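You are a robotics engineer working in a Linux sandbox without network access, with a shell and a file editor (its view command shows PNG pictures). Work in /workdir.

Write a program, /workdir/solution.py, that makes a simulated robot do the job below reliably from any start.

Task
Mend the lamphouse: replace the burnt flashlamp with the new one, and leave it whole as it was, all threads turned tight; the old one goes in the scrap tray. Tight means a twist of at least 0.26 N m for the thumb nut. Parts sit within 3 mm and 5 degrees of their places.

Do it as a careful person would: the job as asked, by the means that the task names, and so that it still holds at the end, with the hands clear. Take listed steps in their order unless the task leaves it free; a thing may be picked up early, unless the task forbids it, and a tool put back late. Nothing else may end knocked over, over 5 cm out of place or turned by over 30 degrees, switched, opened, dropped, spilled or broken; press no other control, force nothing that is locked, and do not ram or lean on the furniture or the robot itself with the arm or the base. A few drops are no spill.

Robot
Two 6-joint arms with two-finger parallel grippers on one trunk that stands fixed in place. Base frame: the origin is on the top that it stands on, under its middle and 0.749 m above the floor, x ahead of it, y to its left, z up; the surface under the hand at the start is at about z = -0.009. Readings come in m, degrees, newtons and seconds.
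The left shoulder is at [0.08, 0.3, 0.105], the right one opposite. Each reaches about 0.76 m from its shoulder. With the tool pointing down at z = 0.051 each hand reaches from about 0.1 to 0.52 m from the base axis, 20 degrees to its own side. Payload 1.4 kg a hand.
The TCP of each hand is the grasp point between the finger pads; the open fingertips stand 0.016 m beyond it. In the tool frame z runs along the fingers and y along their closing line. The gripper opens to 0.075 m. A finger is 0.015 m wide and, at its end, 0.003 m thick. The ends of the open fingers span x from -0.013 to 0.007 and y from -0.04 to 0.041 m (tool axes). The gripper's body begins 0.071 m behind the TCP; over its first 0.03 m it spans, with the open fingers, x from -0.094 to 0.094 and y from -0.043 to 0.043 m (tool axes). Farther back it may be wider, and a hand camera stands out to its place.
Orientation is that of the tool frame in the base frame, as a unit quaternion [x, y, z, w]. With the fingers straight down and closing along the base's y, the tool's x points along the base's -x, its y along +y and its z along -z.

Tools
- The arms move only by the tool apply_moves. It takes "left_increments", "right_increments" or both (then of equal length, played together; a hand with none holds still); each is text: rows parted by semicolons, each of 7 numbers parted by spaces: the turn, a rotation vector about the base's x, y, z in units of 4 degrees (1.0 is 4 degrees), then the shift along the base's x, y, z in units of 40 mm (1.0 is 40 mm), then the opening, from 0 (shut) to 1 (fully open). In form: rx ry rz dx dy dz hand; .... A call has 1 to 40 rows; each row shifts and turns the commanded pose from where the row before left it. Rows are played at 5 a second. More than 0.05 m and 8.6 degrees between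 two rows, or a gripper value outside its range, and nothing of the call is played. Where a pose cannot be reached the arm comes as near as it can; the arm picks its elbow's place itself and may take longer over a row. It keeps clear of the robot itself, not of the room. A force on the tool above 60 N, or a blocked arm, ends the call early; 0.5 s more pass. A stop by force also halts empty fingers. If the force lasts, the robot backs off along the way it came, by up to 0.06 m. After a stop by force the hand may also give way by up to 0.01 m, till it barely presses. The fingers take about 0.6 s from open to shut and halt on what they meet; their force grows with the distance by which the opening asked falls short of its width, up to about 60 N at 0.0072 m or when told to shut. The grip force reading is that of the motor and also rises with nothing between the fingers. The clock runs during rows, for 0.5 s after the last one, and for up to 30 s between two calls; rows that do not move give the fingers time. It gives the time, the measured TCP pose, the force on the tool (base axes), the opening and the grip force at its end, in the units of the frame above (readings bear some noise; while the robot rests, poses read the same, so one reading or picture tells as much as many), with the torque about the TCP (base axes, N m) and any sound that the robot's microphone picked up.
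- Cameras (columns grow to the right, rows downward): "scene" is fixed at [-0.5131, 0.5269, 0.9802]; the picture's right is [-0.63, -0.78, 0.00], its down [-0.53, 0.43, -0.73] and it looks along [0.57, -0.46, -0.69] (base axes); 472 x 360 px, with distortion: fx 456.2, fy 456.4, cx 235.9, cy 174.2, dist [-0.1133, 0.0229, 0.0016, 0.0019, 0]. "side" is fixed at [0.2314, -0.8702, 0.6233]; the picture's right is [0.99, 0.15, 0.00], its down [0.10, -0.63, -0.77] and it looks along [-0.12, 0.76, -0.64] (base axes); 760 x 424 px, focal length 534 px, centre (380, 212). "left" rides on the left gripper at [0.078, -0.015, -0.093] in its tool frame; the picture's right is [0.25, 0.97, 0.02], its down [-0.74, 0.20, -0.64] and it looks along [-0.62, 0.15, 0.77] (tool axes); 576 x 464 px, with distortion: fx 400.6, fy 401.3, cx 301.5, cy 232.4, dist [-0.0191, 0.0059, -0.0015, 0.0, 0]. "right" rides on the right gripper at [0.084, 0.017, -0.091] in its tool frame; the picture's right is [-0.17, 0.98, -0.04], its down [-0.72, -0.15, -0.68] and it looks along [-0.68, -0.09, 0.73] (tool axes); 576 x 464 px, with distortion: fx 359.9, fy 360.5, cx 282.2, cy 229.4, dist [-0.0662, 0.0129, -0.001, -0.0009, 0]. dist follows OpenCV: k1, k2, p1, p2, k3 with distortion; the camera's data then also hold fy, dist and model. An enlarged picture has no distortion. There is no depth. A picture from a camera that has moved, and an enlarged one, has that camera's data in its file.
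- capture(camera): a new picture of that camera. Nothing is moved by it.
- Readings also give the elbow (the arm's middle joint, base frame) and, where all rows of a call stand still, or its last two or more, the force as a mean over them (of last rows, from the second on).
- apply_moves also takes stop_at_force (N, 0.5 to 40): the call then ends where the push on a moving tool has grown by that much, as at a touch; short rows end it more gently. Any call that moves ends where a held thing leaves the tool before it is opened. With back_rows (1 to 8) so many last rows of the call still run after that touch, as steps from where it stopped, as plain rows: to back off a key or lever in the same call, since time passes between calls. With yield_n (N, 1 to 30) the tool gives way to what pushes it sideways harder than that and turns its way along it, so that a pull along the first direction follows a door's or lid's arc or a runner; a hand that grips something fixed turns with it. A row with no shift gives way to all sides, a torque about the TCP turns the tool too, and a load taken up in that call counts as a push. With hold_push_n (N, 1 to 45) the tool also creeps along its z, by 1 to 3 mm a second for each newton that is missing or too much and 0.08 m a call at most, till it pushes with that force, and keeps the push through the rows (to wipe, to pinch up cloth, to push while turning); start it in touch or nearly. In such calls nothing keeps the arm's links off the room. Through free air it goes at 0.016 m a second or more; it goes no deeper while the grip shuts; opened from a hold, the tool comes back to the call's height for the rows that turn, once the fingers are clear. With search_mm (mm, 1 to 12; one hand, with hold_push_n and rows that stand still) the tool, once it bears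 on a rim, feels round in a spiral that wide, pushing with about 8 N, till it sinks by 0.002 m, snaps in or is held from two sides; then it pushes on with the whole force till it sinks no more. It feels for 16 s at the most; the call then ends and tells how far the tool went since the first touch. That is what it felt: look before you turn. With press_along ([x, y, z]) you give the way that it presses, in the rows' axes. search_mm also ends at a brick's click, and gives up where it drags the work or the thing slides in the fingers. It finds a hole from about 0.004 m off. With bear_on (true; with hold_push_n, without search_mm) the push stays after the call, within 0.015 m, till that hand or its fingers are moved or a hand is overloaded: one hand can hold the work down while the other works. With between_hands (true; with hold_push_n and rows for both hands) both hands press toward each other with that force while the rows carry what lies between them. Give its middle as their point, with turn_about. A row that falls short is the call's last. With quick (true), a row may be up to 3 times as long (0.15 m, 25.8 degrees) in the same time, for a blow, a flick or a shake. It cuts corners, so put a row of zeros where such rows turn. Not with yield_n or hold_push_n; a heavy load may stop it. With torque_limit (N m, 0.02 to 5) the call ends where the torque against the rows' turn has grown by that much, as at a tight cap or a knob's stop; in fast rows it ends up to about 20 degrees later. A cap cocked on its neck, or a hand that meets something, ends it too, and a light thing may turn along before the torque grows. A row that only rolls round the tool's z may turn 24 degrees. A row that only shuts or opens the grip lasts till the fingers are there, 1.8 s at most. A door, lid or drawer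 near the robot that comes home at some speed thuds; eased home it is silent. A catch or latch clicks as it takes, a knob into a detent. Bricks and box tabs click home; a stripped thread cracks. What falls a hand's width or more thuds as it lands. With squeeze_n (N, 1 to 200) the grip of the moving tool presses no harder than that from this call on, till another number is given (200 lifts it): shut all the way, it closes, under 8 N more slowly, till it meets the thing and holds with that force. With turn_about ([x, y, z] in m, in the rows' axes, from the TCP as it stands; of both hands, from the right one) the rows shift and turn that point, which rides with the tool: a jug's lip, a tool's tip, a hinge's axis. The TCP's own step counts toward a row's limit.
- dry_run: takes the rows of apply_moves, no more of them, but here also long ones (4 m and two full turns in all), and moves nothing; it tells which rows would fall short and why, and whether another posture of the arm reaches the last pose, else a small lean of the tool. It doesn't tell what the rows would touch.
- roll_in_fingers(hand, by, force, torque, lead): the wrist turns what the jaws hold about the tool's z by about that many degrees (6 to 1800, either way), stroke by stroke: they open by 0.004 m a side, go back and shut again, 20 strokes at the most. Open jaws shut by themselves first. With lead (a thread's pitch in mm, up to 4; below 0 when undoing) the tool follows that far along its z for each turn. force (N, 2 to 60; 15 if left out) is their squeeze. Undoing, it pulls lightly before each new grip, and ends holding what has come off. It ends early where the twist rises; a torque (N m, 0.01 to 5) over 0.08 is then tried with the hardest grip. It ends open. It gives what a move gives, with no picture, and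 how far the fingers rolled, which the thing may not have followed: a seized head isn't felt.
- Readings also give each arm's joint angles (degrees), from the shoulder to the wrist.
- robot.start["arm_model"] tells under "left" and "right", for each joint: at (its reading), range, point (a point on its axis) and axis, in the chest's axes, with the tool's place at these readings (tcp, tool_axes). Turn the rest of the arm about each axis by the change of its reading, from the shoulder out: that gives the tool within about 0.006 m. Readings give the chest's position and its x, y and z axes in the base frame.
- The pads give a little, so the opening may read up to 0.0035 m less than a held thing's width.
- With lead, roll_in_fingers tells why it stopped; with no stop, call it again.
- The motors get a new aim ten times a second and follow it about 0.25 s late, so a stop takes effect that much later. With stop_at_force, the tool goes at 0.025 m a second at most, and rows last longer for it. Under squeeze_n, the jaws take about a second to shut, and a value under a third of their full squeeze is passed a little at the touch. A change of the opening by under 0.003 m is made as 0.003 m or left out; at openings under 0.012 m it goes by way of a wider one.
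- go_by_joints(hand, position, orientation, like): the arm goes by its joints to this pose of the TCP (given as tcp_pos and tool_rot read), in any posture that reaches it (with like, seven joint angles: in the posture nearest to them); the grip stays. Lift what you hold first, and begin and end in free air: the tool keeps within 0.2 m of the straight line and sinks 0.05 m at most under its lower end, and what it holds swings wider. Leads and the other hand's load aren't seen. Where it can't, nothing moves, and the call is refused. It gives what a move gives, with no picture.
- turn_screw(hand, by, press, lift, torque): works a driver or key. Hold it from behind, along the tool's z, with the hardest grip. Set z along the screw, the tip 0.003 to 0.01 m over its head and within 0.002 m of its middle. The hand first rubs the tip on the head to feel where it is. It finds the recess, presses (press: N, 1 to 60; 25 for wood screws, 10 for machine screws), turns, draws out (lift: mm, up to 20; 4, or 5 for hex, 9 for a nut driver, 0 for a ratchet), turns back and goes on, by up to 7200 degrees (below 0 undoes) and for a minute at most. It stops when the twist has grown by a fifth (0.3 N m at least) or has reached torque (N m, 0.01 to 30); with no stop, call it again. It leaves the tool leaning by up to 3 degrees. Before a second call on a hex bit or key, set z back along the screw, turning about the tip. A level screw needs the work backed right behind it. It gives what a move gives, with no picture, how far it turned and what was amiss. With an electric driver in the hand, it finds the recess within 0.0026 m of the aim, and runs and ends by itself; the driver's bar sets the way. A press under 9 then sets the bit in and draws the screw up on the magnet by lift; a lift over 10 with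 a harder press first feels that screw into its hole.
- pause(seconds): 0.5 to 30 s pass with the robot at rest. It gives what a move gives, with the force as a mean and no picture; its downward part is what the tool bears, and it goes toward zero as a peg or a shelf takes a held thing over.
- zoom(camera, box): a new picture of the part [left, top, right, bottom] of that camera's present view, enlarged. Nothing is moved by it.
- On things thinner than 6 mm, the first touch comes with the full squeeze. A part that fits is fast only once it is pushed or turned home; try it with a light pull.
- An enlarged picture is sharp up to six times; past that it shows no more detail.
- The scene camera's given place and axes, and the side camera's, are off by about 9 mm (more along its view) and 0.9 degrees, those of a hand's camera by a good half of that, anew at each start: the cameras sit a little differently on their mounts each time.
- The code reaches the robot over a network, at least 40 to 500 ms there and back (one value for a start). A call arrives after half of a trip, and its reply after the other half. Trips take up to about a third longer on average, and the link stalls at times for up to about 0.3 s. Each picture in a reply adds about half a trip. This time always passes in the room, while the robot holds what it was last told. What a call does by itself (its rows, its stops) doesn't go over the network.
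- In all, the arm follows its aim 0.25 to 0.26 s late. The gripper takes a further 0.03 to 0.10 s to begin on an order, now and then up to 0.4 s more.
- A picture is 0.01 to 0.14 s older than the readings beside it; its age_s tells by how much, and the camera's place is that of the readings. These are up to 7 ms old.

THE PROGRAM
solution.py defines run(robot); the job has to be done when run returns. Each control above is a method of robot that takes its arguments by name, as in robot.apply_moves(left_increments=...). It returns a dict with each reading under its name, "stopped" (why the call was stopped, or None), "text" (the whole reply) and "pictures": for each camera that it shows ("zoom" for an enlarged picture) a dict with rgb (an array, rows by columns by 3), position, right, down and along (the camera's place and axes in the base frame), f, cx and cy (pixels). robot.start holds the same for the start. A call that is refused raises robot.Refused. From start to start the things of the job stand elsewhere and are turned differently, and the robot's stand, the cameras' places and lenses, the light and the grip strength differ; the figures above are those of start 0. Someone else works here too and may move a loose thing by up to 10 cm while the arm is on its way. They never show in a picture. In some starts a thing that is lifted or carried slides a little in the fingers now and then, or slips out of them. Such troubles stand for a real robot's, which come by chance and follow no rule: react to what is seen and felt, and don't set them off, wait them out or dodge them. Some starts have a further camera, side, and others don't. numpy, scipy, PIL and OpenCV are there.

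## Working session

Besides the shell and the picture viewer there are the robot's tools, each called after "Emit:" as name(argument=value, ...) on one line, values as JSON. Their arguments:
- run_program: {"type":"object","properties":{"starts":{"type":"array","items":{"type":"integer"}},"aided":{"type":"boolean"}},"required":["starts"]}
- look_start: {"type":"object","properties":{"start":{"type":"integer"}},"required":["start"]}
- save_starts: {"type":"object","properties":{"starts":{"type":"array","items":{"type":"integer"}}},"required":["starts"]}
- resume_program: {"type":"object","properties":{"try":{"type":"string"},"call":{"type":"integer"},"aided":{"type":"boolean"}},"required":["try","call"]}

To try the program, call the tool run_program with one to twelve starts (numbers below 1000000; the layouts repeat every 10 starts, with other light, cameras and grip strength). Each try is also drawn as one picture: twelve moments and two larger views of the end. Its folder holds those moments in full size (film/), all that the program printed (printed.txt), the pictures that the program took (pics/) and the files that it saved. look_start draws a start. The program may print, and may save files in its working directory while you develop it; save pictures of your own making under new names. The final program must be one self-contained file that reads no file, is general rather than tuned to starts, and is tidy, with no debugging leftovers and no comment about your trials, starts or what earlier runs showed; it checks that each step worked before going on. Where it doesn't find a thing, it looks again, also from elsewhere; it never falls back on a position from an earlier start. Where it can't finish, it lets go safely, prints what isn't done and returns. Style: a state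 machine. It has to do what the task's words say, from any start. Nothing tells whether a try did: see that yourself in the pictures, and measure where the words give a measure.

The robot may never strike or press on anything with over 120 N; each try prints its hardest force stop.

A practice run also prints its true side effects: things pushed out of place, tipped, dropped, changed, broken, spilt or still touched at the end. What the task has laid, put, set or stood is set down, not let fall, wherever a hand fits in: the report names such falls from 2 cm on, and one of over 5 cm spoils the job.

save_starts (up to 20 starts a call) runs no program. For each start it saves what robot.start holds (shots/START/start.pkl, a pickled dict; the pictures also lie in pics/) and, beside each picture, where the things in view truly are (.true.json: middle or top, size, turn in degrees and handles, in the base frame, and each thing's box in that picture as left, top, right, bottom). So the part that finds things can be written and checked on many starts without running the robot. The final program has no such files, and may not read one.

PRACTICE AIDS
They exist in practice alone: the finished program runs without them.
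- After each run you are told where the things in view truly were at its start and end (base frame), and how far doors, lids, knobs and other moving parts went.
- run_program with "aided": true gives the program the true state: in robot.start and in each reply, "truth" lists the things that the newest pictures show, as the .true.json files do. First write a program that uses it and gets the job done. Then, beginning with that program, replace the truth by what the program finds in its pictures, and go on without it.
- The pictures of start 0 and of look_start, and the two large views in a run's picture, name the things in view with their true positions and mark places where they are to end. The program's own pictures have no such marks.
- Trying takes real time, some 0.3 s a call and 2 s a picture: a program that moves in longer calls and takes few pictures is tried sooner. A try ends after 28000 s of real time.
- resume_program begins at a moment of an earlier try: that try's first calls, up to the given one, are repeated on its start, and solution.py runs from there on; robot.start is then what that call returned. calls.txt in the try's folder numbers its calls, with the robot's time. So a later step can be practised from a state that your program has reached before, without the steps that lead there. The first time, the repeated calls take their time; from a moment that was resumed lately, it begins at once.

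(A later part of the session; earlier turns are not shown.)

```bash
cd /workdir; cat src/85_spanner.py; cat src/70_eyes.py
```

```text
# ----------------------------------------------------------------------------- turning a nut

# Twists in N m. TIGHT lies well over the 0.26 that are asked for, as the joints' friction blurs the readings.
SNUG = 0.18
TIGHT = 0.42
ANGLES = np.arange(0, 360, 5) * DEG


def best_stroke(costs, enough):
    """The worth, beginning and end of a long and easy stroke, given the cost of each of the ANGLES."""
    strokes = [(0, 0, 0)]
    for most in (1.0, 1.5, 2.2, 3.0, 4.5, 6.5, 9.0):
        for run, in ndimage.find_objects(ndimage.label(np.tile(costs, 2) < most)[0]):
            low, high = run.start * ANGLES[1], (run.stop - 1) * ANGLES[1]
            strokes.append((min(high - low, enough) / (2 + most), low, high))
    return max(strokes, key=lambda stroke: (round(stroke[0], 6), stroke[2] - stroke[1]))


class Spanner:
    """A hand at a nut that sits on its stud. It turns the nut in strokes; angles grow as it is undone.

    A lamphouse that would turn along is held by a helper, or else pressed down with ballast newtons."""

    def __init__(self, hands, nut, lean=0):
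        self.hands, self.room, self.nut = hands, hands.room, nut
        self.hold = hands.holds(nut, [lean])[1][0]
        self.costs = {arm: hands.strain(arm, nut, self.hold, nut.pose() @ spin(EZ, ANGLES), self.room.body)
                      for arm in self.room.arms}
        self.arm = self.low = self.high = self.angle = self.helper = None
        self.idle, self.ballast = [np.array([0.04, 0.11])], 0

    def alone(self):
        """Gives the work to the hand with the best stroke."""
        strokes = [(*best_stroke(self.costs[arm], 210 * DEG), arm) for arm in self.room.arms]
        _, self.low, self.high, self.arm = max(strokes, key=lambda stroke: stroke[0])
        if self.high - self.low < 24 * DEG:
            raise Trouble(f"no hand can turn the {self.nut.name}")
        return self

    def braced(self, other_nut):
        """Has one hand keep the lamphouse from turning, by the other nut, if there is a stroke beside it."""
        gap, tools, strokes = self.nut.opening() + 0.012, self.tool(ANGLES), []
        helpers = {Spanner(self.hands, other_nut, lean): 0.03 * abs(lean) for lean in (0, -20, 20)}
        for arm, mate in (self.room.arms, self.room.arms[::-1]):
            mine, radii = arm.bulk(arm.solve(np.stack([tools, raised(tools, 0.04)])), gap)
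            for helper, toll in helpers.items():
                for k in np.flatnonzero(np.isfinite(helper.costs[mate]))[::2]:
                    theirs, sizes = mate.bulk(mate.solve(helper.tool(ANGLES[k])), gap)
                    apart = (cdist(mine.reshape(-1, 3), theirs) - sizes).min(1).reshape(mine.shape[:3]) - radii
                    costs = self.costs[arm] + helper.costs[mate][k] + toll + 9 * ramp(apart.min((0, 2)), 0.06, 0.01) ** 2
                    strokes.append((*best_stroke(costs, 60 * DEG), arm, helper, ANGLES[k]))
        _, self.low, self.high, self.arm, helper, angle = max(strokes, key=lambda stroke: stroke[0], default=[0] * 6)
        if self.high - self.low < 24 * DEG:
            self.ballast = 15
            return self.alone()
        helper.arm = self.room.other(self.arm)
        self.hands.eyes.acquaint(self.arm)
        helper.reach(angle)
        self.helper, self.room.bracing = helper, helper.arm
        return self

    def tool(self, angle):
        return self.nut.pose() @ spin(EZ, angle) @ inv(self.hold)

    def aims(self, end, step):
        angles = np.linspace(self.angle, end, int(abs(end - self.angle) / step) + 2)
        self.angle = end
        return self.arm.trace(self.tool(angles)) + self.arm.sag

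    def height(self):
        """How far the nut stands above the clamp plate."""
        return (inv(self.room.body.pose()) @ self.nut.pose())[2, 3] / self.nut.scale() - NUT_Z

    def count(self, angle):
        """Believes that the nut has followed its thread for this angle."""
        self.nut.base = raised(self.nut.base, np.clip(PITCH * angle / TURN, -self.height(), THREAD - self.height()))
        self.nut.doubt((0, 0, 0.3 * abs(angle) / TURN), 0)

    def reach(self, angle):
        self.hands.use(self.arm)
        self.hands.straddle(self.arm, self.nut, lambda: self.tool(angle))
        self.angle = angle
        self.hands.clasp(self.arm, self.nut)

    def regrip(self, angle):
        """Opens the fingers, turns back to an angle and shuts them again."""
        arm = self.arm
        arm.play([arm.q + arm.sag], self.nut.opening())
        if arm.adrift:
            arm.reaim()
        arm.play(self.aims(angle, 22 * DEG), quick=True)
        if not self.hands.eyes.look(arm, self.nut) and not self.hands.eyes.look(arm, self.nut):
            raise Trouble(f"the {self.nut.name} isn't seen on its stud")
        arm.settle(self.tool(angle), within=1.2 * MM, tries=2)
        self.hands.clasp(arm, self.nut)

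    def wind_up(self, sense):
        """Sees to a grip from which the hand can turn that way, and tells how far it can."""
        start, end = (self.low, self.high)[::sense]
        if self.angle is None:
            self.reach(start)
        elif sense * (end - self.angle) < 4 * DEG or self.arm.adrift or not self.hands.holding(self.arm, self.nut):
            self.regrip(start)
        return abs(end - self.angle)

    def turn(self, by, push=0.0, **options):
        """Turns the nut while pressing it down with that force. Tells whether the turn was stopped."""
        start, aims = self.angle, self.aims(self.angle + by, 21 * DEG)
        aims = aims + self.arm.lead_for(-push * EZ, q=aims)
        stopped = self.arm.play(np.vstack([aims[1:], aims[-1]]), quick=True, **options)
        if stopped:
            middle = (self.low + self.high) / 2
            self.angle = middle + rotvec(self.arm.pose() @ inv(self.tool(middle)))[2]
        self.count(self.angle - start)
        return stopped

    def check_stand(self, before):
        """Looks whether the lamphouse has stood the twist."""
        self.hands.eyes.look(self.arm, self.room.body)
        if abs(offset(before, self.room.body.pose())[5]) > (8 if self.helper else 2) * DEG:
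            self.room.slippery = True
            raise Trouble(f"the lamphouse turns along with the {self.nut.name}")

    def loosen(self):
        self.wind_up(1)
        before = self.room.body.pose()
        for step in (8 * DEG, 12 * DEG, 20 * DEG):
            self.slacken(step)
            self.check_stand(before)

    def slacken(self, by):
        while by > DEG:
            step = min(self.wind_up(1), by)
            self.turn(step, self.ballast)
            by -= step

    def undo(self):
        """Turns the nut off its thread, and ends holding it above the stud."""
        arm, nut = self.arm, self.nut
        for _ in range(int(14 * TURN / (self.high - self.low))):
            self.turn(self.wind_up(1))
            if self.height() > THREAD - 0.0004 and self.hands.holding(arm, nut):
                on_stud = arm.pose()
                if self.hands.draw_up(arm, 0.004, force=8):
                    nut.base = raised(nut.base, (arm.pose() - on_stud)[2, 3])
                    self.hands.adopt(arm, nut, spin(EZ, self.angle), self.hold)
                    nut.haunts = [(self.room.body, nut.seat)]
                    self.hands.draw_up(arm, nut.entry + 0.002)
                    self.hands.check_hold(arm)
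                    return
        raise Trouble(f"the {nut.name} doesn't come off")

    def torques(self):
        """The twist against tightening, as it is read and as the wrist's lag tells it."""
        return np.array([self.arm.twist, (Arm.STIFFNESS * (self.arm.q - self.arm.aim) * self.arm.axes[:, 2])[5]])

    def twist(self):
        """The twist beyond that of a nut that runs freely."""
        return np.mean(self.torques() - np.median(self.idle, 0))

    def run_down(self, height):
        """Runs the nut down its thread till it stands that high above the clamp plate, or meets resistance."""
        for _ in range(int(11 * TURN / (self.high - self.low))):
            stroke = self.wind_up(-1)
            by = np.clip((self.height() - height) / PITCH * TURN, 2 * DEG, stroke)
            if self.turn(-by, push=2, torque_limit=0.2) or self.height() < height + 0.0001:
                return

    def draw_to(self, wanted):
        """Turns the nut on in small steps till the twist is as wanted, or nearly so where things slip."""
        twists, before = [SNUG], None
        while len(twists) < 100 and (np.array(twists) > 0.28).sum() < 30:
            stroke, bearing_down = self.wind_up(-1), max(twists[-2:]) > 0.1
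            before = before if bearing_down and before is not None else self.room.body.pose()
            self.turn(-min(stroke, (5 if bearing_down else 15) * DEG), self.ballast * bearing_down)
            twists.append(self.twist())
            if twists[-1] > 0.14:
                self.check_stand(before)
            elif not bearing_down:
                self.idle.append(self.torques())
            enough = min(wanted, 0.34) if self.ballast or (np.array(twists) > 0.28).sum() > 12 else wanted
            if len(twists) > 2 and twists[-1] > enough and twists[-2] > enough - 0.1:
                return
        raise Trouble(f"the {self.nut.name} doesn't get tight")

    def let_go(self):
        """Takes the hands off, and tells how high the nut is seen to stand."""
        eyes = self.hands.eyes
        self.hands.release(self.arm, self.nut)
        self.nut.doubt((0, 0, 0.5), 0)
        seen = eyes.look(self.arm, self.nut)
        if self.helper:
            self.room.rest(self.arm)
            self.room.bracing = None
            self.helper.let_go()
        if not (seen or eyes.inspect(self.arm, self.nut)):
            raise Trouble(f"the {self.nut.name} isn't seen on its stud")
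        return self.height()


# ----------------------------------------------------------------------------- finding and watching things

OVERVIEW = np.array([42, -15, 76, 85, 90, 0]) * DEG
SPARSE = np.s_[35:-25:8, 35:-35:8]
ANYWHERE = spread((60, 60, 0.2), (0.1, 0.1, 10))


class Eyes:
    """Finds things, and keeps what is believed of them true to the pictures."""

    def __init__(self, room):
        self.room, self.belief = room, room.belief
        self.bare = np.zeros(CHART.shape[:2], bool)
        self.vantages = {arm: [] for arm in room.arms}
        self.acquainted = []

    def match(self, picture, camera, things, within=0.05):
        return self.belief.match(picture, camera, things, self.room.screens(things), within)

    def fit(self, picture, camera, thing, least=0.55):
        """Fits a thing's pile, allowing for more and more movement. Gives the accepted match, or None."""
        lowest, before, best = thing.lowest(), (self.belief.x, self.belief.P), None
        for slip, toll in ((0.1, 0), (3, 0.15), (10, 0.3)):
            if lowest is self.room.tray:
                self.belief.loosen(lowest.size, [0.004 * slip, 0.004 * slip, 0])
            if lowest.parent is self.belief:
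                lowest.doubt((slip, slip, 0), (0, 0, 0.6 * slip))
            else:
                lowest.doubt((2 * slip, 0.1, slip), (0.3, 2 * slip, 0.2))
            match = self.match(picture, camera, self.room.pile(thing))
            self.belief.x, self.belief.P = before
            if match.good(least) and (best is None or match.beats(best, toll)):
                best = match
            if match.good(0.75) and match.surprise < 4:
                break
        if best:
            best.accept()
        return best

    def look(self, arm, thing=None, around=None):
        """Looks from where the hand is at its load and at a thing. Tells whether that was seen."""
        picture, match = arm.camera.shoot(around), None
        for each in [each for each in (arm.held, thing) if each]:
            match = self.fit(picture, arm.camera, each)
        return bool(match) and match.share(thing or arm.held) > 0.45

    def glance(self, arm):
        """Looks at all that stands in view, and notes where the table is bare."""
        view = View(self.room, arm.camera)
        for thing in (self.room.body, self.room.cradle, self.room.tray, self.room.leaflet):
            if thing.parent:
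                match = self.match(view.picture, arm.camera, self.room.pile(thing))
                if match.good(0.65) and match.merit() > 4:
                    match.accept()
        self.bare |= view.bare()

    def measure_fingers(self, arm):
        """Learns from the fingers' outlines how the camera sits on the hand."""
        for gap in (0, OPEN):
            arm.grip(gap)
            match = self.match(arm.camera.shoot(), arm.camera, [arm])
            if match.good(0.5):
                match.accept()

    def overview(self):
        """Raises both hands above everything, and takes pictures from there and from the room."""
        for arm in self.room.arms:
            if self.room.leaflet.parent:
                self.room.go(arm, OVERVIEW)
            else:
                risen = np.concatenate([arm.q[:1], OVERVIEW[1:]])
                arm.follow(np.vstack([self.room.stretch(arm, arm.q, risen), self.room.stretch(arm, risen, OVERVIEW)]))
        return [View(self.room, owner.camera) for owner in (*self.room.arms, self.room)]

    def take_vantage(self, arm, points, weights=1.0):
        """Takes a hand to a new place from where its camera sees these points well."""
        self.room.make_way(arm)
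        postures = self.room.postures[arm]
        postures = postures[arm.read_pose(postures)[:, 2, 3] > 0.135]
        camera = arm.camera.pose(q=postures)
        local = apply(inv(camera), points)
        pixels = arm.camera.lens.project(local)
        seen = arm.camera.lens.shows(pixels, 25) & (local[..., 2] > 0.05)
        seen[seen] = ~self.room.blind_spots(arm)[tuple(pixels[seen].astype(int).T[::-1])]
        worth = seen * weights * (0.3 + ramp(norm(local), 0.6, 0.2))
        worth /= worth.sum(1).max() + 1e-9
        cost = 0.5 * norm((postures - arm.q) * JOINT_EFFORT)
        for earlier in self.vantages[arm][-3:]:
            cost += 0.6 * ramp(norm(offset(earlier, camera) * (1, 1, 1, 0.1, 0.1, 0.1)), 0.16, 0)
        some = np.argsort(cost - worth.sum(1))[:200]
        some = some[self.room.clearance(arm, postures[some]) > (0.02 if self.vantages[arm] else 0.03)][:30]
        if not len(some):
            raise Trouble(f"the {arm.name} has no place to look from")
        for k in some:
            screens = [(thing.solid, inv(camera[k]) @ thing.placed()) for thing in self.room.known([arm.held])]
            worth[k] *= first_hit(screens, unit(local[k]))[0] > norm(local[k]) - 0.04
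        best = some[np.argmin(cost[some] - worth[some].sum(1))]
        self.room.go(arm, postures[best])
        self.vantages[arm].append(camera[best])

    def inspect(self, arm, thing):
        """Looks at a thing from near by, and from a second place if need be."""
        for _ in range(2):
            self.take_vantage(arm, thing.rim(0.04))
            if self.look(arm, thing):
                self.glance(arm)
                return True
        return False

    def acquaint(self, arm):
        """Learns an arm's errors by looking at the lamphouse from several sides."""
        if arm not in self.acquainted:
            for _ in range(3):
                if not self.inspect(arm, self.room.body):
                    self.find(self.room.body)
            self.acquainted.append(arm)

    def spot(self, views, thing, wrong=()):
        """Puts a thing where the pictures show it best. Gives the view that does, or None."""
        before, pile, best = (self.belief.x, self.belief.P), self.room.pile(thing), None
        for score, guess, view in [(*guess, view) for view in views for guess in view.guesses(thing)]:
            thing.put(self.belief, guess, ANYWHERE)
            if all(norm((guess - T)[:2, 3]) > 0.03 for T in wrong) and not self.room.overlaps(thing):
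                match = self.match(view.picture, view.camera, pile, within=0.018)
                if match.good(0.35) and (best is None or score + match.share() > best[0]):
                    best = score + match.share(), guess, match, view
            self.belief.x, self.belief.P = before
        thing.parent = self.belief if best else None
        if best:
            _, thing.base, match, view = best
            match.accept()
            return view
        return None

    def nearest_arm(self, point):
        return min(self.room.arms, key=lambda arm: norm(point - arm.base) + (0.2 if arm.held else 0))

    def find(self, thing):
        """Seeks a thing on the table, most of all around where it was, till a close look confirms it."""
        places = apply(self.belief.pose(), CHART[SPARSE].reshape(-1, 3))
        if thing.parent is None:
            unseen = (1.1 - self.bare[SPARSE].ravel()) * np.exp(-((places[:, 0] - 0.2) / 0.12) ** 2)
            unseen *= np.min([other.distance(places) for other in self.room.known()], 0) > 0.02
        else:
            unseen = 0.02 + np.exp(-(norm((places - thing.pose()[:3, 3])[:, :2]) / 0.12) ** 2)
            thing.heading = bearing(thing.pose()[:, 0])
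        wrong = []
        for attempt in range(8):
            thing.parent = None
            if attempt == 2:
                views = self.overview()
            else:
                arm = self.nearest_arm(places[np.argmax((cdist(places, places) < 0.15) @ unseen)])
                self.take_vantage(arm, places, unseen)
                views = [View(self.room, arm.camera), View(self.room, self.room.camera, places[unseen > unseen.mean()])]
                unseen *= 1 - 0.8 * views[0].chart(0.01)[1][SPARSE].ravel()
            if self.spot(views, thing, wrong):
                if self.inspect(self.nearest_arm(thing.pose()[:3, 3]), thing):
                    return
                wrong.append(thing.base)
        thing.parent = None
        raise Trouble(f"the {thing.name} is nowhere to be seen")

    def survey(self):
        """Finds the leaflet, the lamphouse, the tray and the cradle."""
        room = self.room
        if not room.body.parent:
            for arm in room.arms:
                self.measure_fingers(arm)
            views = self.overview()
            for thing in (room.leaflet, room.body, room.tray, room.cradle):
                thing.parent = None
                first = self.spot(views, thing)
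                for view in [view for view in views if first and view is not first]:
                    match = self.match(view.picture, view.camera, room.pile(thing))
                    if match.good(0.6) and match.merit() > 4:
                        match.accept()
            for view in views:
                self.bare |= view.bare()
        for thing in (room.body, room.tray, room.cradle):
            if not (thing.parent and self.inspect(self.nearest_arm(thing.pose()[:3, 3]), thing)):
                self.find(thing)
```

```bash
cd /workdir; cat src/50_arm.py src/60_room.py
```

```text
# ----------------------------------------------------------------------------- the arms

OPEN = 0.075
FINGERTIP = 0.0202


class Arm:
    """One arm. A read pose is what its motors tell; pose() is where the fingers are believed to be.

    The joints are soft and have friction, so they come to rest short of their aim."""

    TO_FINGERS = pose((0, 0.0005, -0.0034))
    SLACK = np.array([0.18, 0, 0, 0.05, 0.08, 0.05]) * DEG
    PLAY = np.array([0.12, 0.06, 0.06, 0.12, 0.12, 0.12]) * DEG
    STIFFNESS = np.array([80, 80, 80, 10, 10, 10])
    WOBBLE = spread(0.25, 0.06)

    def __init__(self, robot, belief, side):
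        self.robot, self.belief, self.side, self.name = robot, belief, side, side + " hand"
        model = robot.start["arm_model"][side]
        self.joints = [k for k, axis in enumerate(model["axis"]) if np.any(axis)]
        chest = np.array(robot.start["chest position"]).round(3)
        self.axes = unit(np.array(model["axis"])[self.joints])
        self.points = np.array(model["point"])[self.joints] + chest
        self.origin = np.array(model["at"])[self.joints] * DEG
        self.limits = np.array(model["range"])[self.joints] * DEG
        self.tool = pose(model["tcp"] + chest, Rotation.from_matrix(np.array(model["tool_axes"]).T).as_matrix())
        self.base = self.points[0] * (1, 1, 0)
        self.zero_slot = belief.add(np.array([1.5, 1, 1, 2, 2, 2]) * DEG)
        self.gain_slot = belief.add([0.005, 0.015, 0.015, 0.015, 0.008, 0.003])
        self.slack_slot = belief.add(np.array([0.06, 0.03, 0.03, 0.07, 0.07, 0.07]) * DEG)
        self.base_slot = belief.add(spread((1, 1, 3), 0.15))
        self.tool_slot = belief.add(spread(1, 0.15))
        self.play_slot = belief.add(self.PLAY)
        self.wobble_slot = belief.add(self.WOBBLE)
        self.q, self.heading, self.sag, self.held = self.origin, np.zeros(6), np.zeros(6), None
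        self.take(robot.start)
        self.asked = self.gap
        self.reaim()
        self.camera = Camera(robot, belief, side, self)

    # Where things are for given joint angles

    def links(self, q):
        """How each link has moved from its place in the arm's model."""
        R = rot((q - self.origin)[..., None] * self.axes)
        moved = pose(self.points - (R @ self.points[..., None])[..., 0], R)
        for k in range(1, 6):
            moved[..., k, :, :] = moved[..., k - 1, :, :] @ moved[..., k, :, :]
        return moved

    def true_links(self, x=None, q=None):
        q, value = self.q if q is None else q, self.belief.value
        true = (q + value(self.zero_slot, x) + value(self.gain_slot, x) * (q - self.origin) + value(self.play_slot, x)
                - (self.SLACK + value(self.slack_slot, x)) * self.heading)
        foot = pose(self.base) @ nudge(value(self.base_slot, x)) @ pose(-self.base)
        return foot[..., None, :, :] @ self.links(true)

    def read_pose(self, q):
        return self.links(q)[..., -1, :, :] @ self.tool

    def fingers(self, x=None):
        value = self.belief.value
        return self.tool @ self.TO_FINGERS @ nudge(value(self.tool_slot, x) + value(self.wobble_slot, x))

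    def pose(self, x=None, q=None):
        return self.true_links(x, q)[..., -1, :, :] @ self.fingers(x)

    placed = pose

    def levers(self, links):
        """For each joint, how the tool shifts and turns with it."""
        axes = (links[..., :3, :3] @ self.axes[..., None])[..., 0]
        points = (links[..., :3, :3] @ self.points[..., None])[..., 0] + links[..., :3, 3]
        return np.concatenate([np.cross(axes, (links[..., -1:, :, :] @ self.tool)[..., :3, 3] - points), axes], -1)

    def solve(self, target, q=None, read=False):
        """The joint readings that bring the fingers to poses; far beyond the limits where there are none."""
        if q is None:
            way, sense = bearing(target[..., :3, 3] - self.base), self.axes[0, 2]
            roll = wrap(bearing(target[..., 0]) - way - np.pi)
            q = np.stack(np.broadcast_arrays(sense * way, 0.2, 1.7, 1.2, np.pi / 2, -sense * roll), -1)
        tool = self.tool if read else self.fingers()
        for _ in range(14):
            links = self.links(q) if read else self.true_links(q=q)
            T = links[..., -1, :, :] @ tool
            miss = np.concatenate([(target - T)[..., :3, 3], rotvec(target @ inv(T))], -1)
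            there = np.abs(miss).max(-1, keepdims=True) < 2e-5
            if there.all():
                break
            J = self.levers(links)
            step = np.linalg.solve(J @ J.swapaxes(-1, -2) + 1e-6 * np.eye(6), J @ miss[..., None])[..., 0]
            q = q + step / np.maximum(1, np.abs(step).max(-1, keepdims=True) / 0.5)
        return np.where(there, q, TURN)

    def leeway(self, q):
        """The angle that is left to the nearest joint limit."""
        return np.minimum(q - self.limits[:, 0], self.limits[:, 1] - q).min(-1)

    def within_limits(self, q, margin):
        return np.clip(q, self.limits[:, 0] + margin, self.limits[:, 1] - margin)

    def limb(self, q, link, count):
        """Points along the upper arm (link 1) or the forearm (link 2)."""
        return apply(self.true_links(q=q)[..., link, :, :], np.linspace(*self.points[link:link + 2], count))

    def forearm(self, q):
        """The centres of balls that cover the forearm and the wrist's motor."""
        motor = apply(self.true_links(q=q)[..., 3, :, :], self.points[4:5])
        return np.concatenate([self.limb(q, 2, 6), motor], -2)

    def balls(self, gap=None):
        return hand_balls(max(self.gap, self.asked) if gap is None else gap, self.camera.mount[1, 3])

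    def bulk(self, q, gap=None):
        """The centres and radii of balls that cover the hand and the arm."""
        balls = self.balls(gap)
        centres = np.concatenate([apply(self.pose(q=q), balls[:, :3]), self.limb(q, 1, 6), self.forearm(q)], -2)
        return centres, np.pad(balls[:, 3], (0, 13), constant_values=0.045)

    def hold(self):
        """The pose of the held thing in the tool's frame."""
        return inv(self.pose()) @ self.held.pose()

    def lead_for(self, force, torque=(0, 0, 0), q=None):
        """How far the aim has to lead for the tool to press in this way."""
        return self.levers(self.true_links(q=q)) @ np.concatenate([force, torque]) / self.STIFFNESS

    def push(self):
        """The force with which the joints press the tool down, friction included."""
        return -np.linalg.solve(self.levers(self.true_links()), self.STIFFNESS * (self.aim - self.q - self.sag))[2]

    # Readings

    def note(self, read):
        self.passes(self.solve(read, self.q, read=True))

    def passes(self, q):
        self.heading = np.clip(self.heading + (q - self.q) / (0.2 * DEG), -1, 1)
        self.q = q

    def take(self, reply, lead_in=None):
        """Takes in the readings of a reply; lead_in is the way that the joints last went."""
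        def reading(name):
            return reply[f"{self.side}_{name}"]

        q = self.solve(pose(reading("tcp_pos"), Rotation.from_quat(reading("tool_rot")).as_matrix()),
                       np.array(reading("joint angles"))[self.joints] * DEG, read=True)
        keep = 0.95 * np.exp(-np.abs(q - self.q).max() / (25 * DEG))
        self.belief.loosen(self.play_slot, self.PLAY * np.sqrt(1 - keep ** 2), keep)
        self.belief.loosen(self.wobble_slot, self.WOBBLE * np.sqrt(1 - keep ** 2), keep)
        self.belief.loosen(self.zero_slot, np.full(6, 0.005 * DEG))
        if lead_in is not None:
            self.passes(q - lead_in)
        self.passes(q)
        self.gap, self.twist = reading("finger_gap"), reading("ft_torque")[2]
        self.solid = finger_shape(self.gap)

    # Moves

    def rows(self, aims, gaps):
        """The text for rows of joint angles and openings, from the present aim on."""
        T = self.read_pose(np.vstack([self.aim, aims]))
        rows = np.column_stack([rotvec(T[1:] @ inv(T[:-1])) / (4 * DEG), np.diff(T[:, :3, 3], axis=0) / 0.04,
                                np.clip(np.broadcast_to(gaps, len(aims)) / OPEN, 0, 1)])
        return {f"{self.side}_increments": "; ".join(" ".join(f"{v:.5f}" for v in row) for row in rows)}

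    def play(self, aims, gaps=None, **options):
        """Plays rows of joint angles and openings. Tells why the robot stopped, or None."""
        aims = self.within_limits(np.array(aims), 0.6 * DEG)
        gaps = np.full(len(aims), self.asked if gaps is None else gaps, float)
        jump = offset(self.read_pose(self.aim), self.read_pose(aims[0])) / (3 if options.get("quick") else 1)
        more = int(max(norm(jump[:3]) / 0.045, norm(jump[3:]) / (8 * DEG)))
        aims = np.vstack([np.linspace(self.aim, aims[0], more + 2)[1:-1], aims])
        gaps = np.pad(gaps, (more, 0), constant_values=self.asked)
        for first in range(0, len(aims), 40):
            some = slice(first, first + 40)
            reply = self.robot.apply_moves(**self.rows(aims[some], gaps[some]), **options)
            last_way = aims[some][-1] - aims[some][-4:][0]
            self.take(reply, last_way * (np.abs(last_way) > DEG))
            self.aim, self.asked = aims[some][-1], gaps[some][-1]
            if reply["stopped"] or any("out of reach" in key for key in reply):
                self.aim, self.adrift = self.q, True
                return reply["stopped"] or "out of reach"
        return None

    def refuses(self, path):
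        """Whether the robot would fall short anywhere along a path of joint angles."""
        reply = self.robot.dry_run(**self.rows(path[::-1][::len(path) // 40 + 1][::-1], self.asked))
        return any("fall short" in key for key in reply)

    def reaim(self):
        """In free air: makes the aim known again after a stopped call."""
        angles = np.zeros(7)
        angles[self.joints] = self.q / DEG
        self.aim, self.adrift, here = self.q, False, self.read_pose(self.q)
        try:
            self.take(self.robot.go_by_joints(hand=self.side, position=here[:3, 3].tolist(), like=angles.tolist(),
                                              orientation=Rotation.from_matrix(here[:3, :3]).as_quat().tolist()))
        except self.robot.Refused:
            self.adrift = True

    def trace(self, poses):
        """Joint angles along poses of the fingers."""
        path = self.solve(poses)
        if self.leeway(path).min() < -DEG:
            raise Trouble(f"the {self.name} can't reach")
        return path

    def upward(self, start, height):
        """Joint angles on the way up from a pose; the tool leans where the wrist can't keep it straight."""
        path = self.solve(between(start, raised(start, height), 0.008))
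        path = path[self.leeway(path) > -25 * DEG]
        if not len(path):
            raise Trouble(f"the {self.name} can't reach")
        return self.within_limits(path, 2 * DEG)

    def follow(self, path, **options):
        """Goes along joint angles through free air."""
        fading = np.clip(1 - np.arange(1, len(path) + 1) / 3, 0, 1)[:, None]
        aims = path + self.sag + fading * (self.aim - self.q - self.sag)
        stopped = self.play(np.vstack([aims, path[-1] + self.sag]), **options)
        if stopped:
            raise Trouble(f"the {self.name} was stopped: {stopped}")

    def move(self, target, pace=0.015, **options):
        """Goes straight to a pose, by pace metres a row."""
        self.follow(self.trace(between(self.pose(), target, pace)), **options)

    def steer(self, target, pace=0.005, free=True):
        """Goes straight to a pose and keeps the aim ahead by what the joints lag.

        In free air, a joint that has to turn back is relieved of its lead at once."""
        path = self.trace(between(self.pose(), target, pace, 4 * DEG))
        lead, miss = self.aim - self.q, path[-1] - self.q
        if free:
            lead = np.where((miss * (lead - self.sag) < 0) & (np.abs(miss) > 0.04 * DEG), self.sag, lead)
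        stopped = self.play(np.vstack([path, path[-1]]) + np.clip(lead, -3.5 * DEG, 3.5 * DEG))
        if stopped:
            raise Trouble(f"the {self.name} was stopped: {stopped}")

    def settle(self, target, within=0.5 * MM, tries=6):
        """In free air: creeps on against the joints' friction till the fingers are over or at the target."""
        for _ in range(tries):
            miss = offset(self.pose(), target) * (1, 1, 0.5, 0.03, 0.04, 0.08)
            if max(norm(miss[:3]), norm(miss[3:])) < within:
                return
            self.steer(target)

    def grip(self, gap, **options):
        self.play([self.aim] * 2, gap, **options)


# ----------------------------------------------------------------------------- the room and ways through it

JOINT_EFFORT = np.array([0.3, 0.3, 0.3, 0.15, 0.15, 0.08])


class Room:
    """The arms and all things, with the means to move among them."""

    def __init__(self, robot):
        self.belief = belief = Belief()
        self.arms = [Arm(robot, belief, side) for side in ("left", "right")]
        self.camera = Camera(robot, belief, "scene")
        size = belief.add([0.06])
        self.stand = Thing(belief, "stand", stand_shape(), belief.add([0]))
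        self.leaflet = Thing(belief, "leaflet", leaflet_shape(), belief.add([0.01, 0.03, 0.02]))
        self.tray = Thing(belief, "scrap tray", tray_shape(), belief.add([0.025, 0.018, 0.02]), (RED, 180, 102, 18))
        self.cradle = Thing(belief, "lamp cradle", cradle_shape(), size, (BLUE, 140, 50, 7))
        self.body = Thing(belief, "lamphouse", body_shape(), size, (ORANGE, 200, 46, 70))
        self.old_lamp, self.new_lamp = [
            Part(belief, which + " flashlamp", lamp_shape(), size, (PLAIN, 120, 12, 6),
                 seat=LAMP_Z * EZ, entry=0.007, width=0.010, tips=-0.009, squeeze=12, sway=0.4)
            for which in ("burnt", "new")]
        self.hood = Part(belief, "reflector hood", hood_shape(), size, (GOLD, 146, 40, 18),
                         seat=HOOD_Z * EZ, entry=0.018, width=0.0337, tips=0.005, squeeze=35)
        self.plate = Part(belief, "clamp plate", plate_shape(), size, (ORANGE, 200, 46, 8),
                          seat=PLATE_Z * EZ, entry=STUD_TOP - PLATE_Z, width=0.0438, tips=0.0008, squeeze=45)
        self.nuts = [
            Part(belief, which + " thumb nut", nut_shape(), size, (DARK, 26, 26, 12), seat=(x, 0, NUT_Z + THREAD),
                 entry=STUD_TOP - NUT_Z - THREAD, width=0.0274, tips=0.003, squeeze=200, round_about=True)
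            for which, x in (("first", -STUD_X), ("second", STUD_X))]
        self.things = [self.stand, self.leaflet, self.tray, self.cradle, self.body, self.old_lamp, self.new_lamp,
                       self.hood, self.plate, *self.nuts]
        self.working, self.bracing, self.slippery = self.arms[0], None, False
        self.stand.put(belief, pose(0.007 * EZ), spread(0, 0))
        self.postures = {arm: self.sample_postures(arm) for arm in self.arms}

    def known(self, skip=()):
        return [thing for thing in self.things if thing.lowest().parent and thing not in skip]

    def other(self, arm):
        return self.arms[arm is self.arms[0]]

    def screens(self, skip=()):
        return self.known(skip) + [arm for arm in self.arms if arm not in skip]

    def pile(self, thing):
        """The thing with all that it lies on or under."""
        return [other for other in self.things if other.lowest() is thing.lowest()]

    def overlaps(self, thing):
        """Whether a thing is supposed to be where another one is."""
        core = apply(thing.placed(), thing.solid.frame() * (0.8, 0.6, 0)) + 0.004 * EZ
        return any(other.distance(core).min() < 0 for other in self.known(self.pile(thing)))

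    def among_things(self):
        """The part of the chart that lies between the robot and the things on its table, or beside the leaflet."""
        points = [thing.rim() for thing in self.known([self.stand]) if thing.parent is self.belief]
        if self.leaflet.parent:
            points.append(apply(self.leaflet.pose(), self.leaflet.solid.frame() * (1.9, 0.8, 0)))
        sides = ConvexHull(np.vstack(points + [arm.base for arm in self.arms] + [-0.03 * EX])[:, :2]).equations
        return (CHART[..., :2] @ sides[:, :2].T + sides[:, 2]).max(-1) < 0

    @staticmethod
    def blind_spots(arm):
        """The pixels of a hand's camera that the fingers and their load cover."""
        lens, back = arm.camera.lens, inv(arm.camera.pose())
        pixels = np.stack(np.meshgrid(*[np.arange(3.5, size, 8) for size in lens.size]), -1)
        depth, _ = first_hit([(own.solid, back @ own.placed()) for own in (arm, arm.held) if own], lens.rays(pixels))
        covered = ndimage.binary_dilation(np.isfinite(depth).reshape(pixels.shape[:2]))
        return cv2.resize(covered.astype(np.uint8), lens.size.tolist()) > 0

    def sample_postures(self, arm, count=3000):
        """Joint angles with the hand all over the table, pointing down or leaning outward."""
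        way, reach, height, roll = self.belief.random.uniform((-115 * DEG, 0.13, 0.05, -112 * DEG),
                                                              (115 * DEG, 0.48, 0.21, 112 * DEG), (count, 4)).T
        places = arm.base + np.column_stack([reach * np.cos(way), reach * np.sin(way), height])
        q = arm.solve(downward(places, way + np.pi + roll), read=True)
        return arm.within_limits(q[arm.leeway(q) > -12 * DEG], 3 * DEG)

    def clearance(self, arm, q, gap=None, load=None, skip=(), table=True):
        """For rows of joint angles, how far the hand, the forearm and a load keep from everything.

        load is points in the tool's frame; left out, it is the thing that the hand holds."""
        if load is None:
            load = apply(inv(arm.pose()), arm.held.rim()) if arm.held else np.zeros((0, 3))
        balls = np.vstack([arm.balls(gap), np.pad(load, ((0, 0), (0, 1)))])
        centres, radii = apply(arm.pose(q=q), balls[:, :3]), balls[:, 3]
        shoulder, elbow = np.split(arm.limb(q, 1, 2), 2, -2)
        bone = elbow - shoulder
        along = np.clip(((centres - shoulder) * bone).sum(-1) / (bone * bone).sum(-1), 0, 1)
        least = (norm(centres - shoulder - along[..., None] * bone) - radii - 0.036).min(-1)
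        centres, radii = np.concatenate([centres, arm.forearm(q)], -2), np.pad(radii, (0, 7), constant_values=0.045)
        other = self.other(arm)
        theirs, sizes = other.bulk(other.q)
        points = centres.reshape(-1, 3)
        apart = points[:, 2] - self.belief.pose()[2, 3] if table else np.ones(len(points))
        near = ((points > theirs.min(0) - 0.15) & (points < theirs.max(0) + 0.15)).all(1) & (other not in skip)
        apart[near] = np.minimum(apart[near], (cdist(points[near], theirs) - sizes).min(1) - 0.01)
        for thing in self.known(skip):
            if thing is not arm.held:
                apart = np.minimum(apart, thing.distance(points) - 0.004 * (thing in (self.leaflet, self.stand)))
        return np.minimum(least, (apart.reshape(centres.shape[:-1]) - radii).min(-1))

    @staticmethod
    def stretch(arm, a, b):
        """Rows of joint angles from a to b, without a."""
        T = arm.read_pose(np.linspace(a, b, 6))
        step = offset(T[:-1], T[1:])
        count = int(5 * max(norm(step[:, :3]).max() / 0.022, norm(step[:, 3:]).max() / (7 * DEG))) + 1
        return np.linspace(a, b, count + 1)[1:]

    def route(self, arm, goal, margin):
        """Rows of joint angles to a goal, by a short way that keeps well clear and carries a load low."""
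        ends = np.array([arm.q, goal])
        at_ends = self.clearance(arm, ends)
        if at_ends[1] < -0.003:
            raise Trouble(f"there is no room for the {arm.name}")
        margin = min(margin, at_ends.min() - 0.002)
        postures = self.belief.random.permutation(self.postures[arm])[:900]
        lifted = np.vstack([arm.solve(raised(arm.pose(q=ends), height), ends) for height in (0.02, 0.045, 0.08)])
        nodes = np.vstack([arm.within_limits(lifted[arm.leeway(lifted) > -15 * DEG], 2 * DEG), postures])
        nodes = np.vstack([ends, nodes[self.clearance(arm, nodes) > margin + 0.004]])
        length = cdist(nodes * JOINT_EFFORT, nodes * JOINT_EFFORT)
        height = arm.read_pose(nodes)[:, 2, 3]
        cost = length * (1 + (3 * (height + height[:, None]) if arm.held else 0)) + 0.03
        checked = np.eye(len(nodes), dtype=bool)
        for attempt in range(400):
            if attempt == 40:
                cost[(length > 0.22) & ~checked] = np.inf
            before = dijkstra(cost, indices=1, return_predecessors=True)[1]
            way = [0]
            while way[-1] > 1 or len(way) == 1:
                way.append(before[way[-1]])
            if way[-1] < 0:
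                break
            legs = {(a, b): self.stretch(arm, nodes[a], nodes[b]) for a, b in zip(way, way[1:])}
            if all(checked[leg] for leg in legs):
                return np.vstack(list(legs.values()))
            for (a, b), rows in legs.items():
                if not checked[a, b]:
                    clear = self.clearance(arm, np.linspace(nodes[a], nodes[b], 2 * len(rows) + 1))
                    toll = np.inf if clear.min() < margin else 4 * ramp(clear, 0.03, 0).mean() * length[a, b]
                    cost[a, b] = cost[b, a] = cost[a, b] + toll
                    checked[a, b] = checked[b, a] = True
        raise Trouble(f"there is no free way for the {arm.name}")

    def go(self, arm, goal):
        """Takes an arm through free air to these joint angles."""
        if arm.adrift:
            arm.reaim()
        for margin in (0.01, 0.016, 0.024):
            path = self.route(arm, goal, margin)
            if not arm.refuses(path):
                arm.follow(path)
                arm.sag += 0.15 * (np.clip(arm.aim - arm.q, -2 * DEG, 2 * DEG) - arm.sag)
                return
        raise Trouble(f"the {arm.name} would meet the robot itself")

    def rest(self, arm):
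        """Folds an arm away on its own side."""
        way, reach = combinations(np.arange(0, 100, 10) * DEG, [0.19, 0.23, 0.28])
        turned = way * np.sign(arm.base[1])
        places = arm.base + np.column_stack([reach * np.cos(turned), reach * np.sin(turned), 0.165 + 0 * way])
        q = arm.within_limits(arm.solve(downward(places, turned + np.pi), read=True), 3 * DEG)
        goal = q[np.argmax(np.minimum(self.clearance(arm, q), 0.035) - 0.01 * np.abs(way - 60 * DEG) - 0.05 * reach)]
        if np.abs(goal - arm.q).max() > 12 * DEG:
            self.go(arm, goal)

    def make_way(self, arm):
        self.working = arm
        if self.other(arm) is not self.bracing:
            self.rest(self.other(arm))
```

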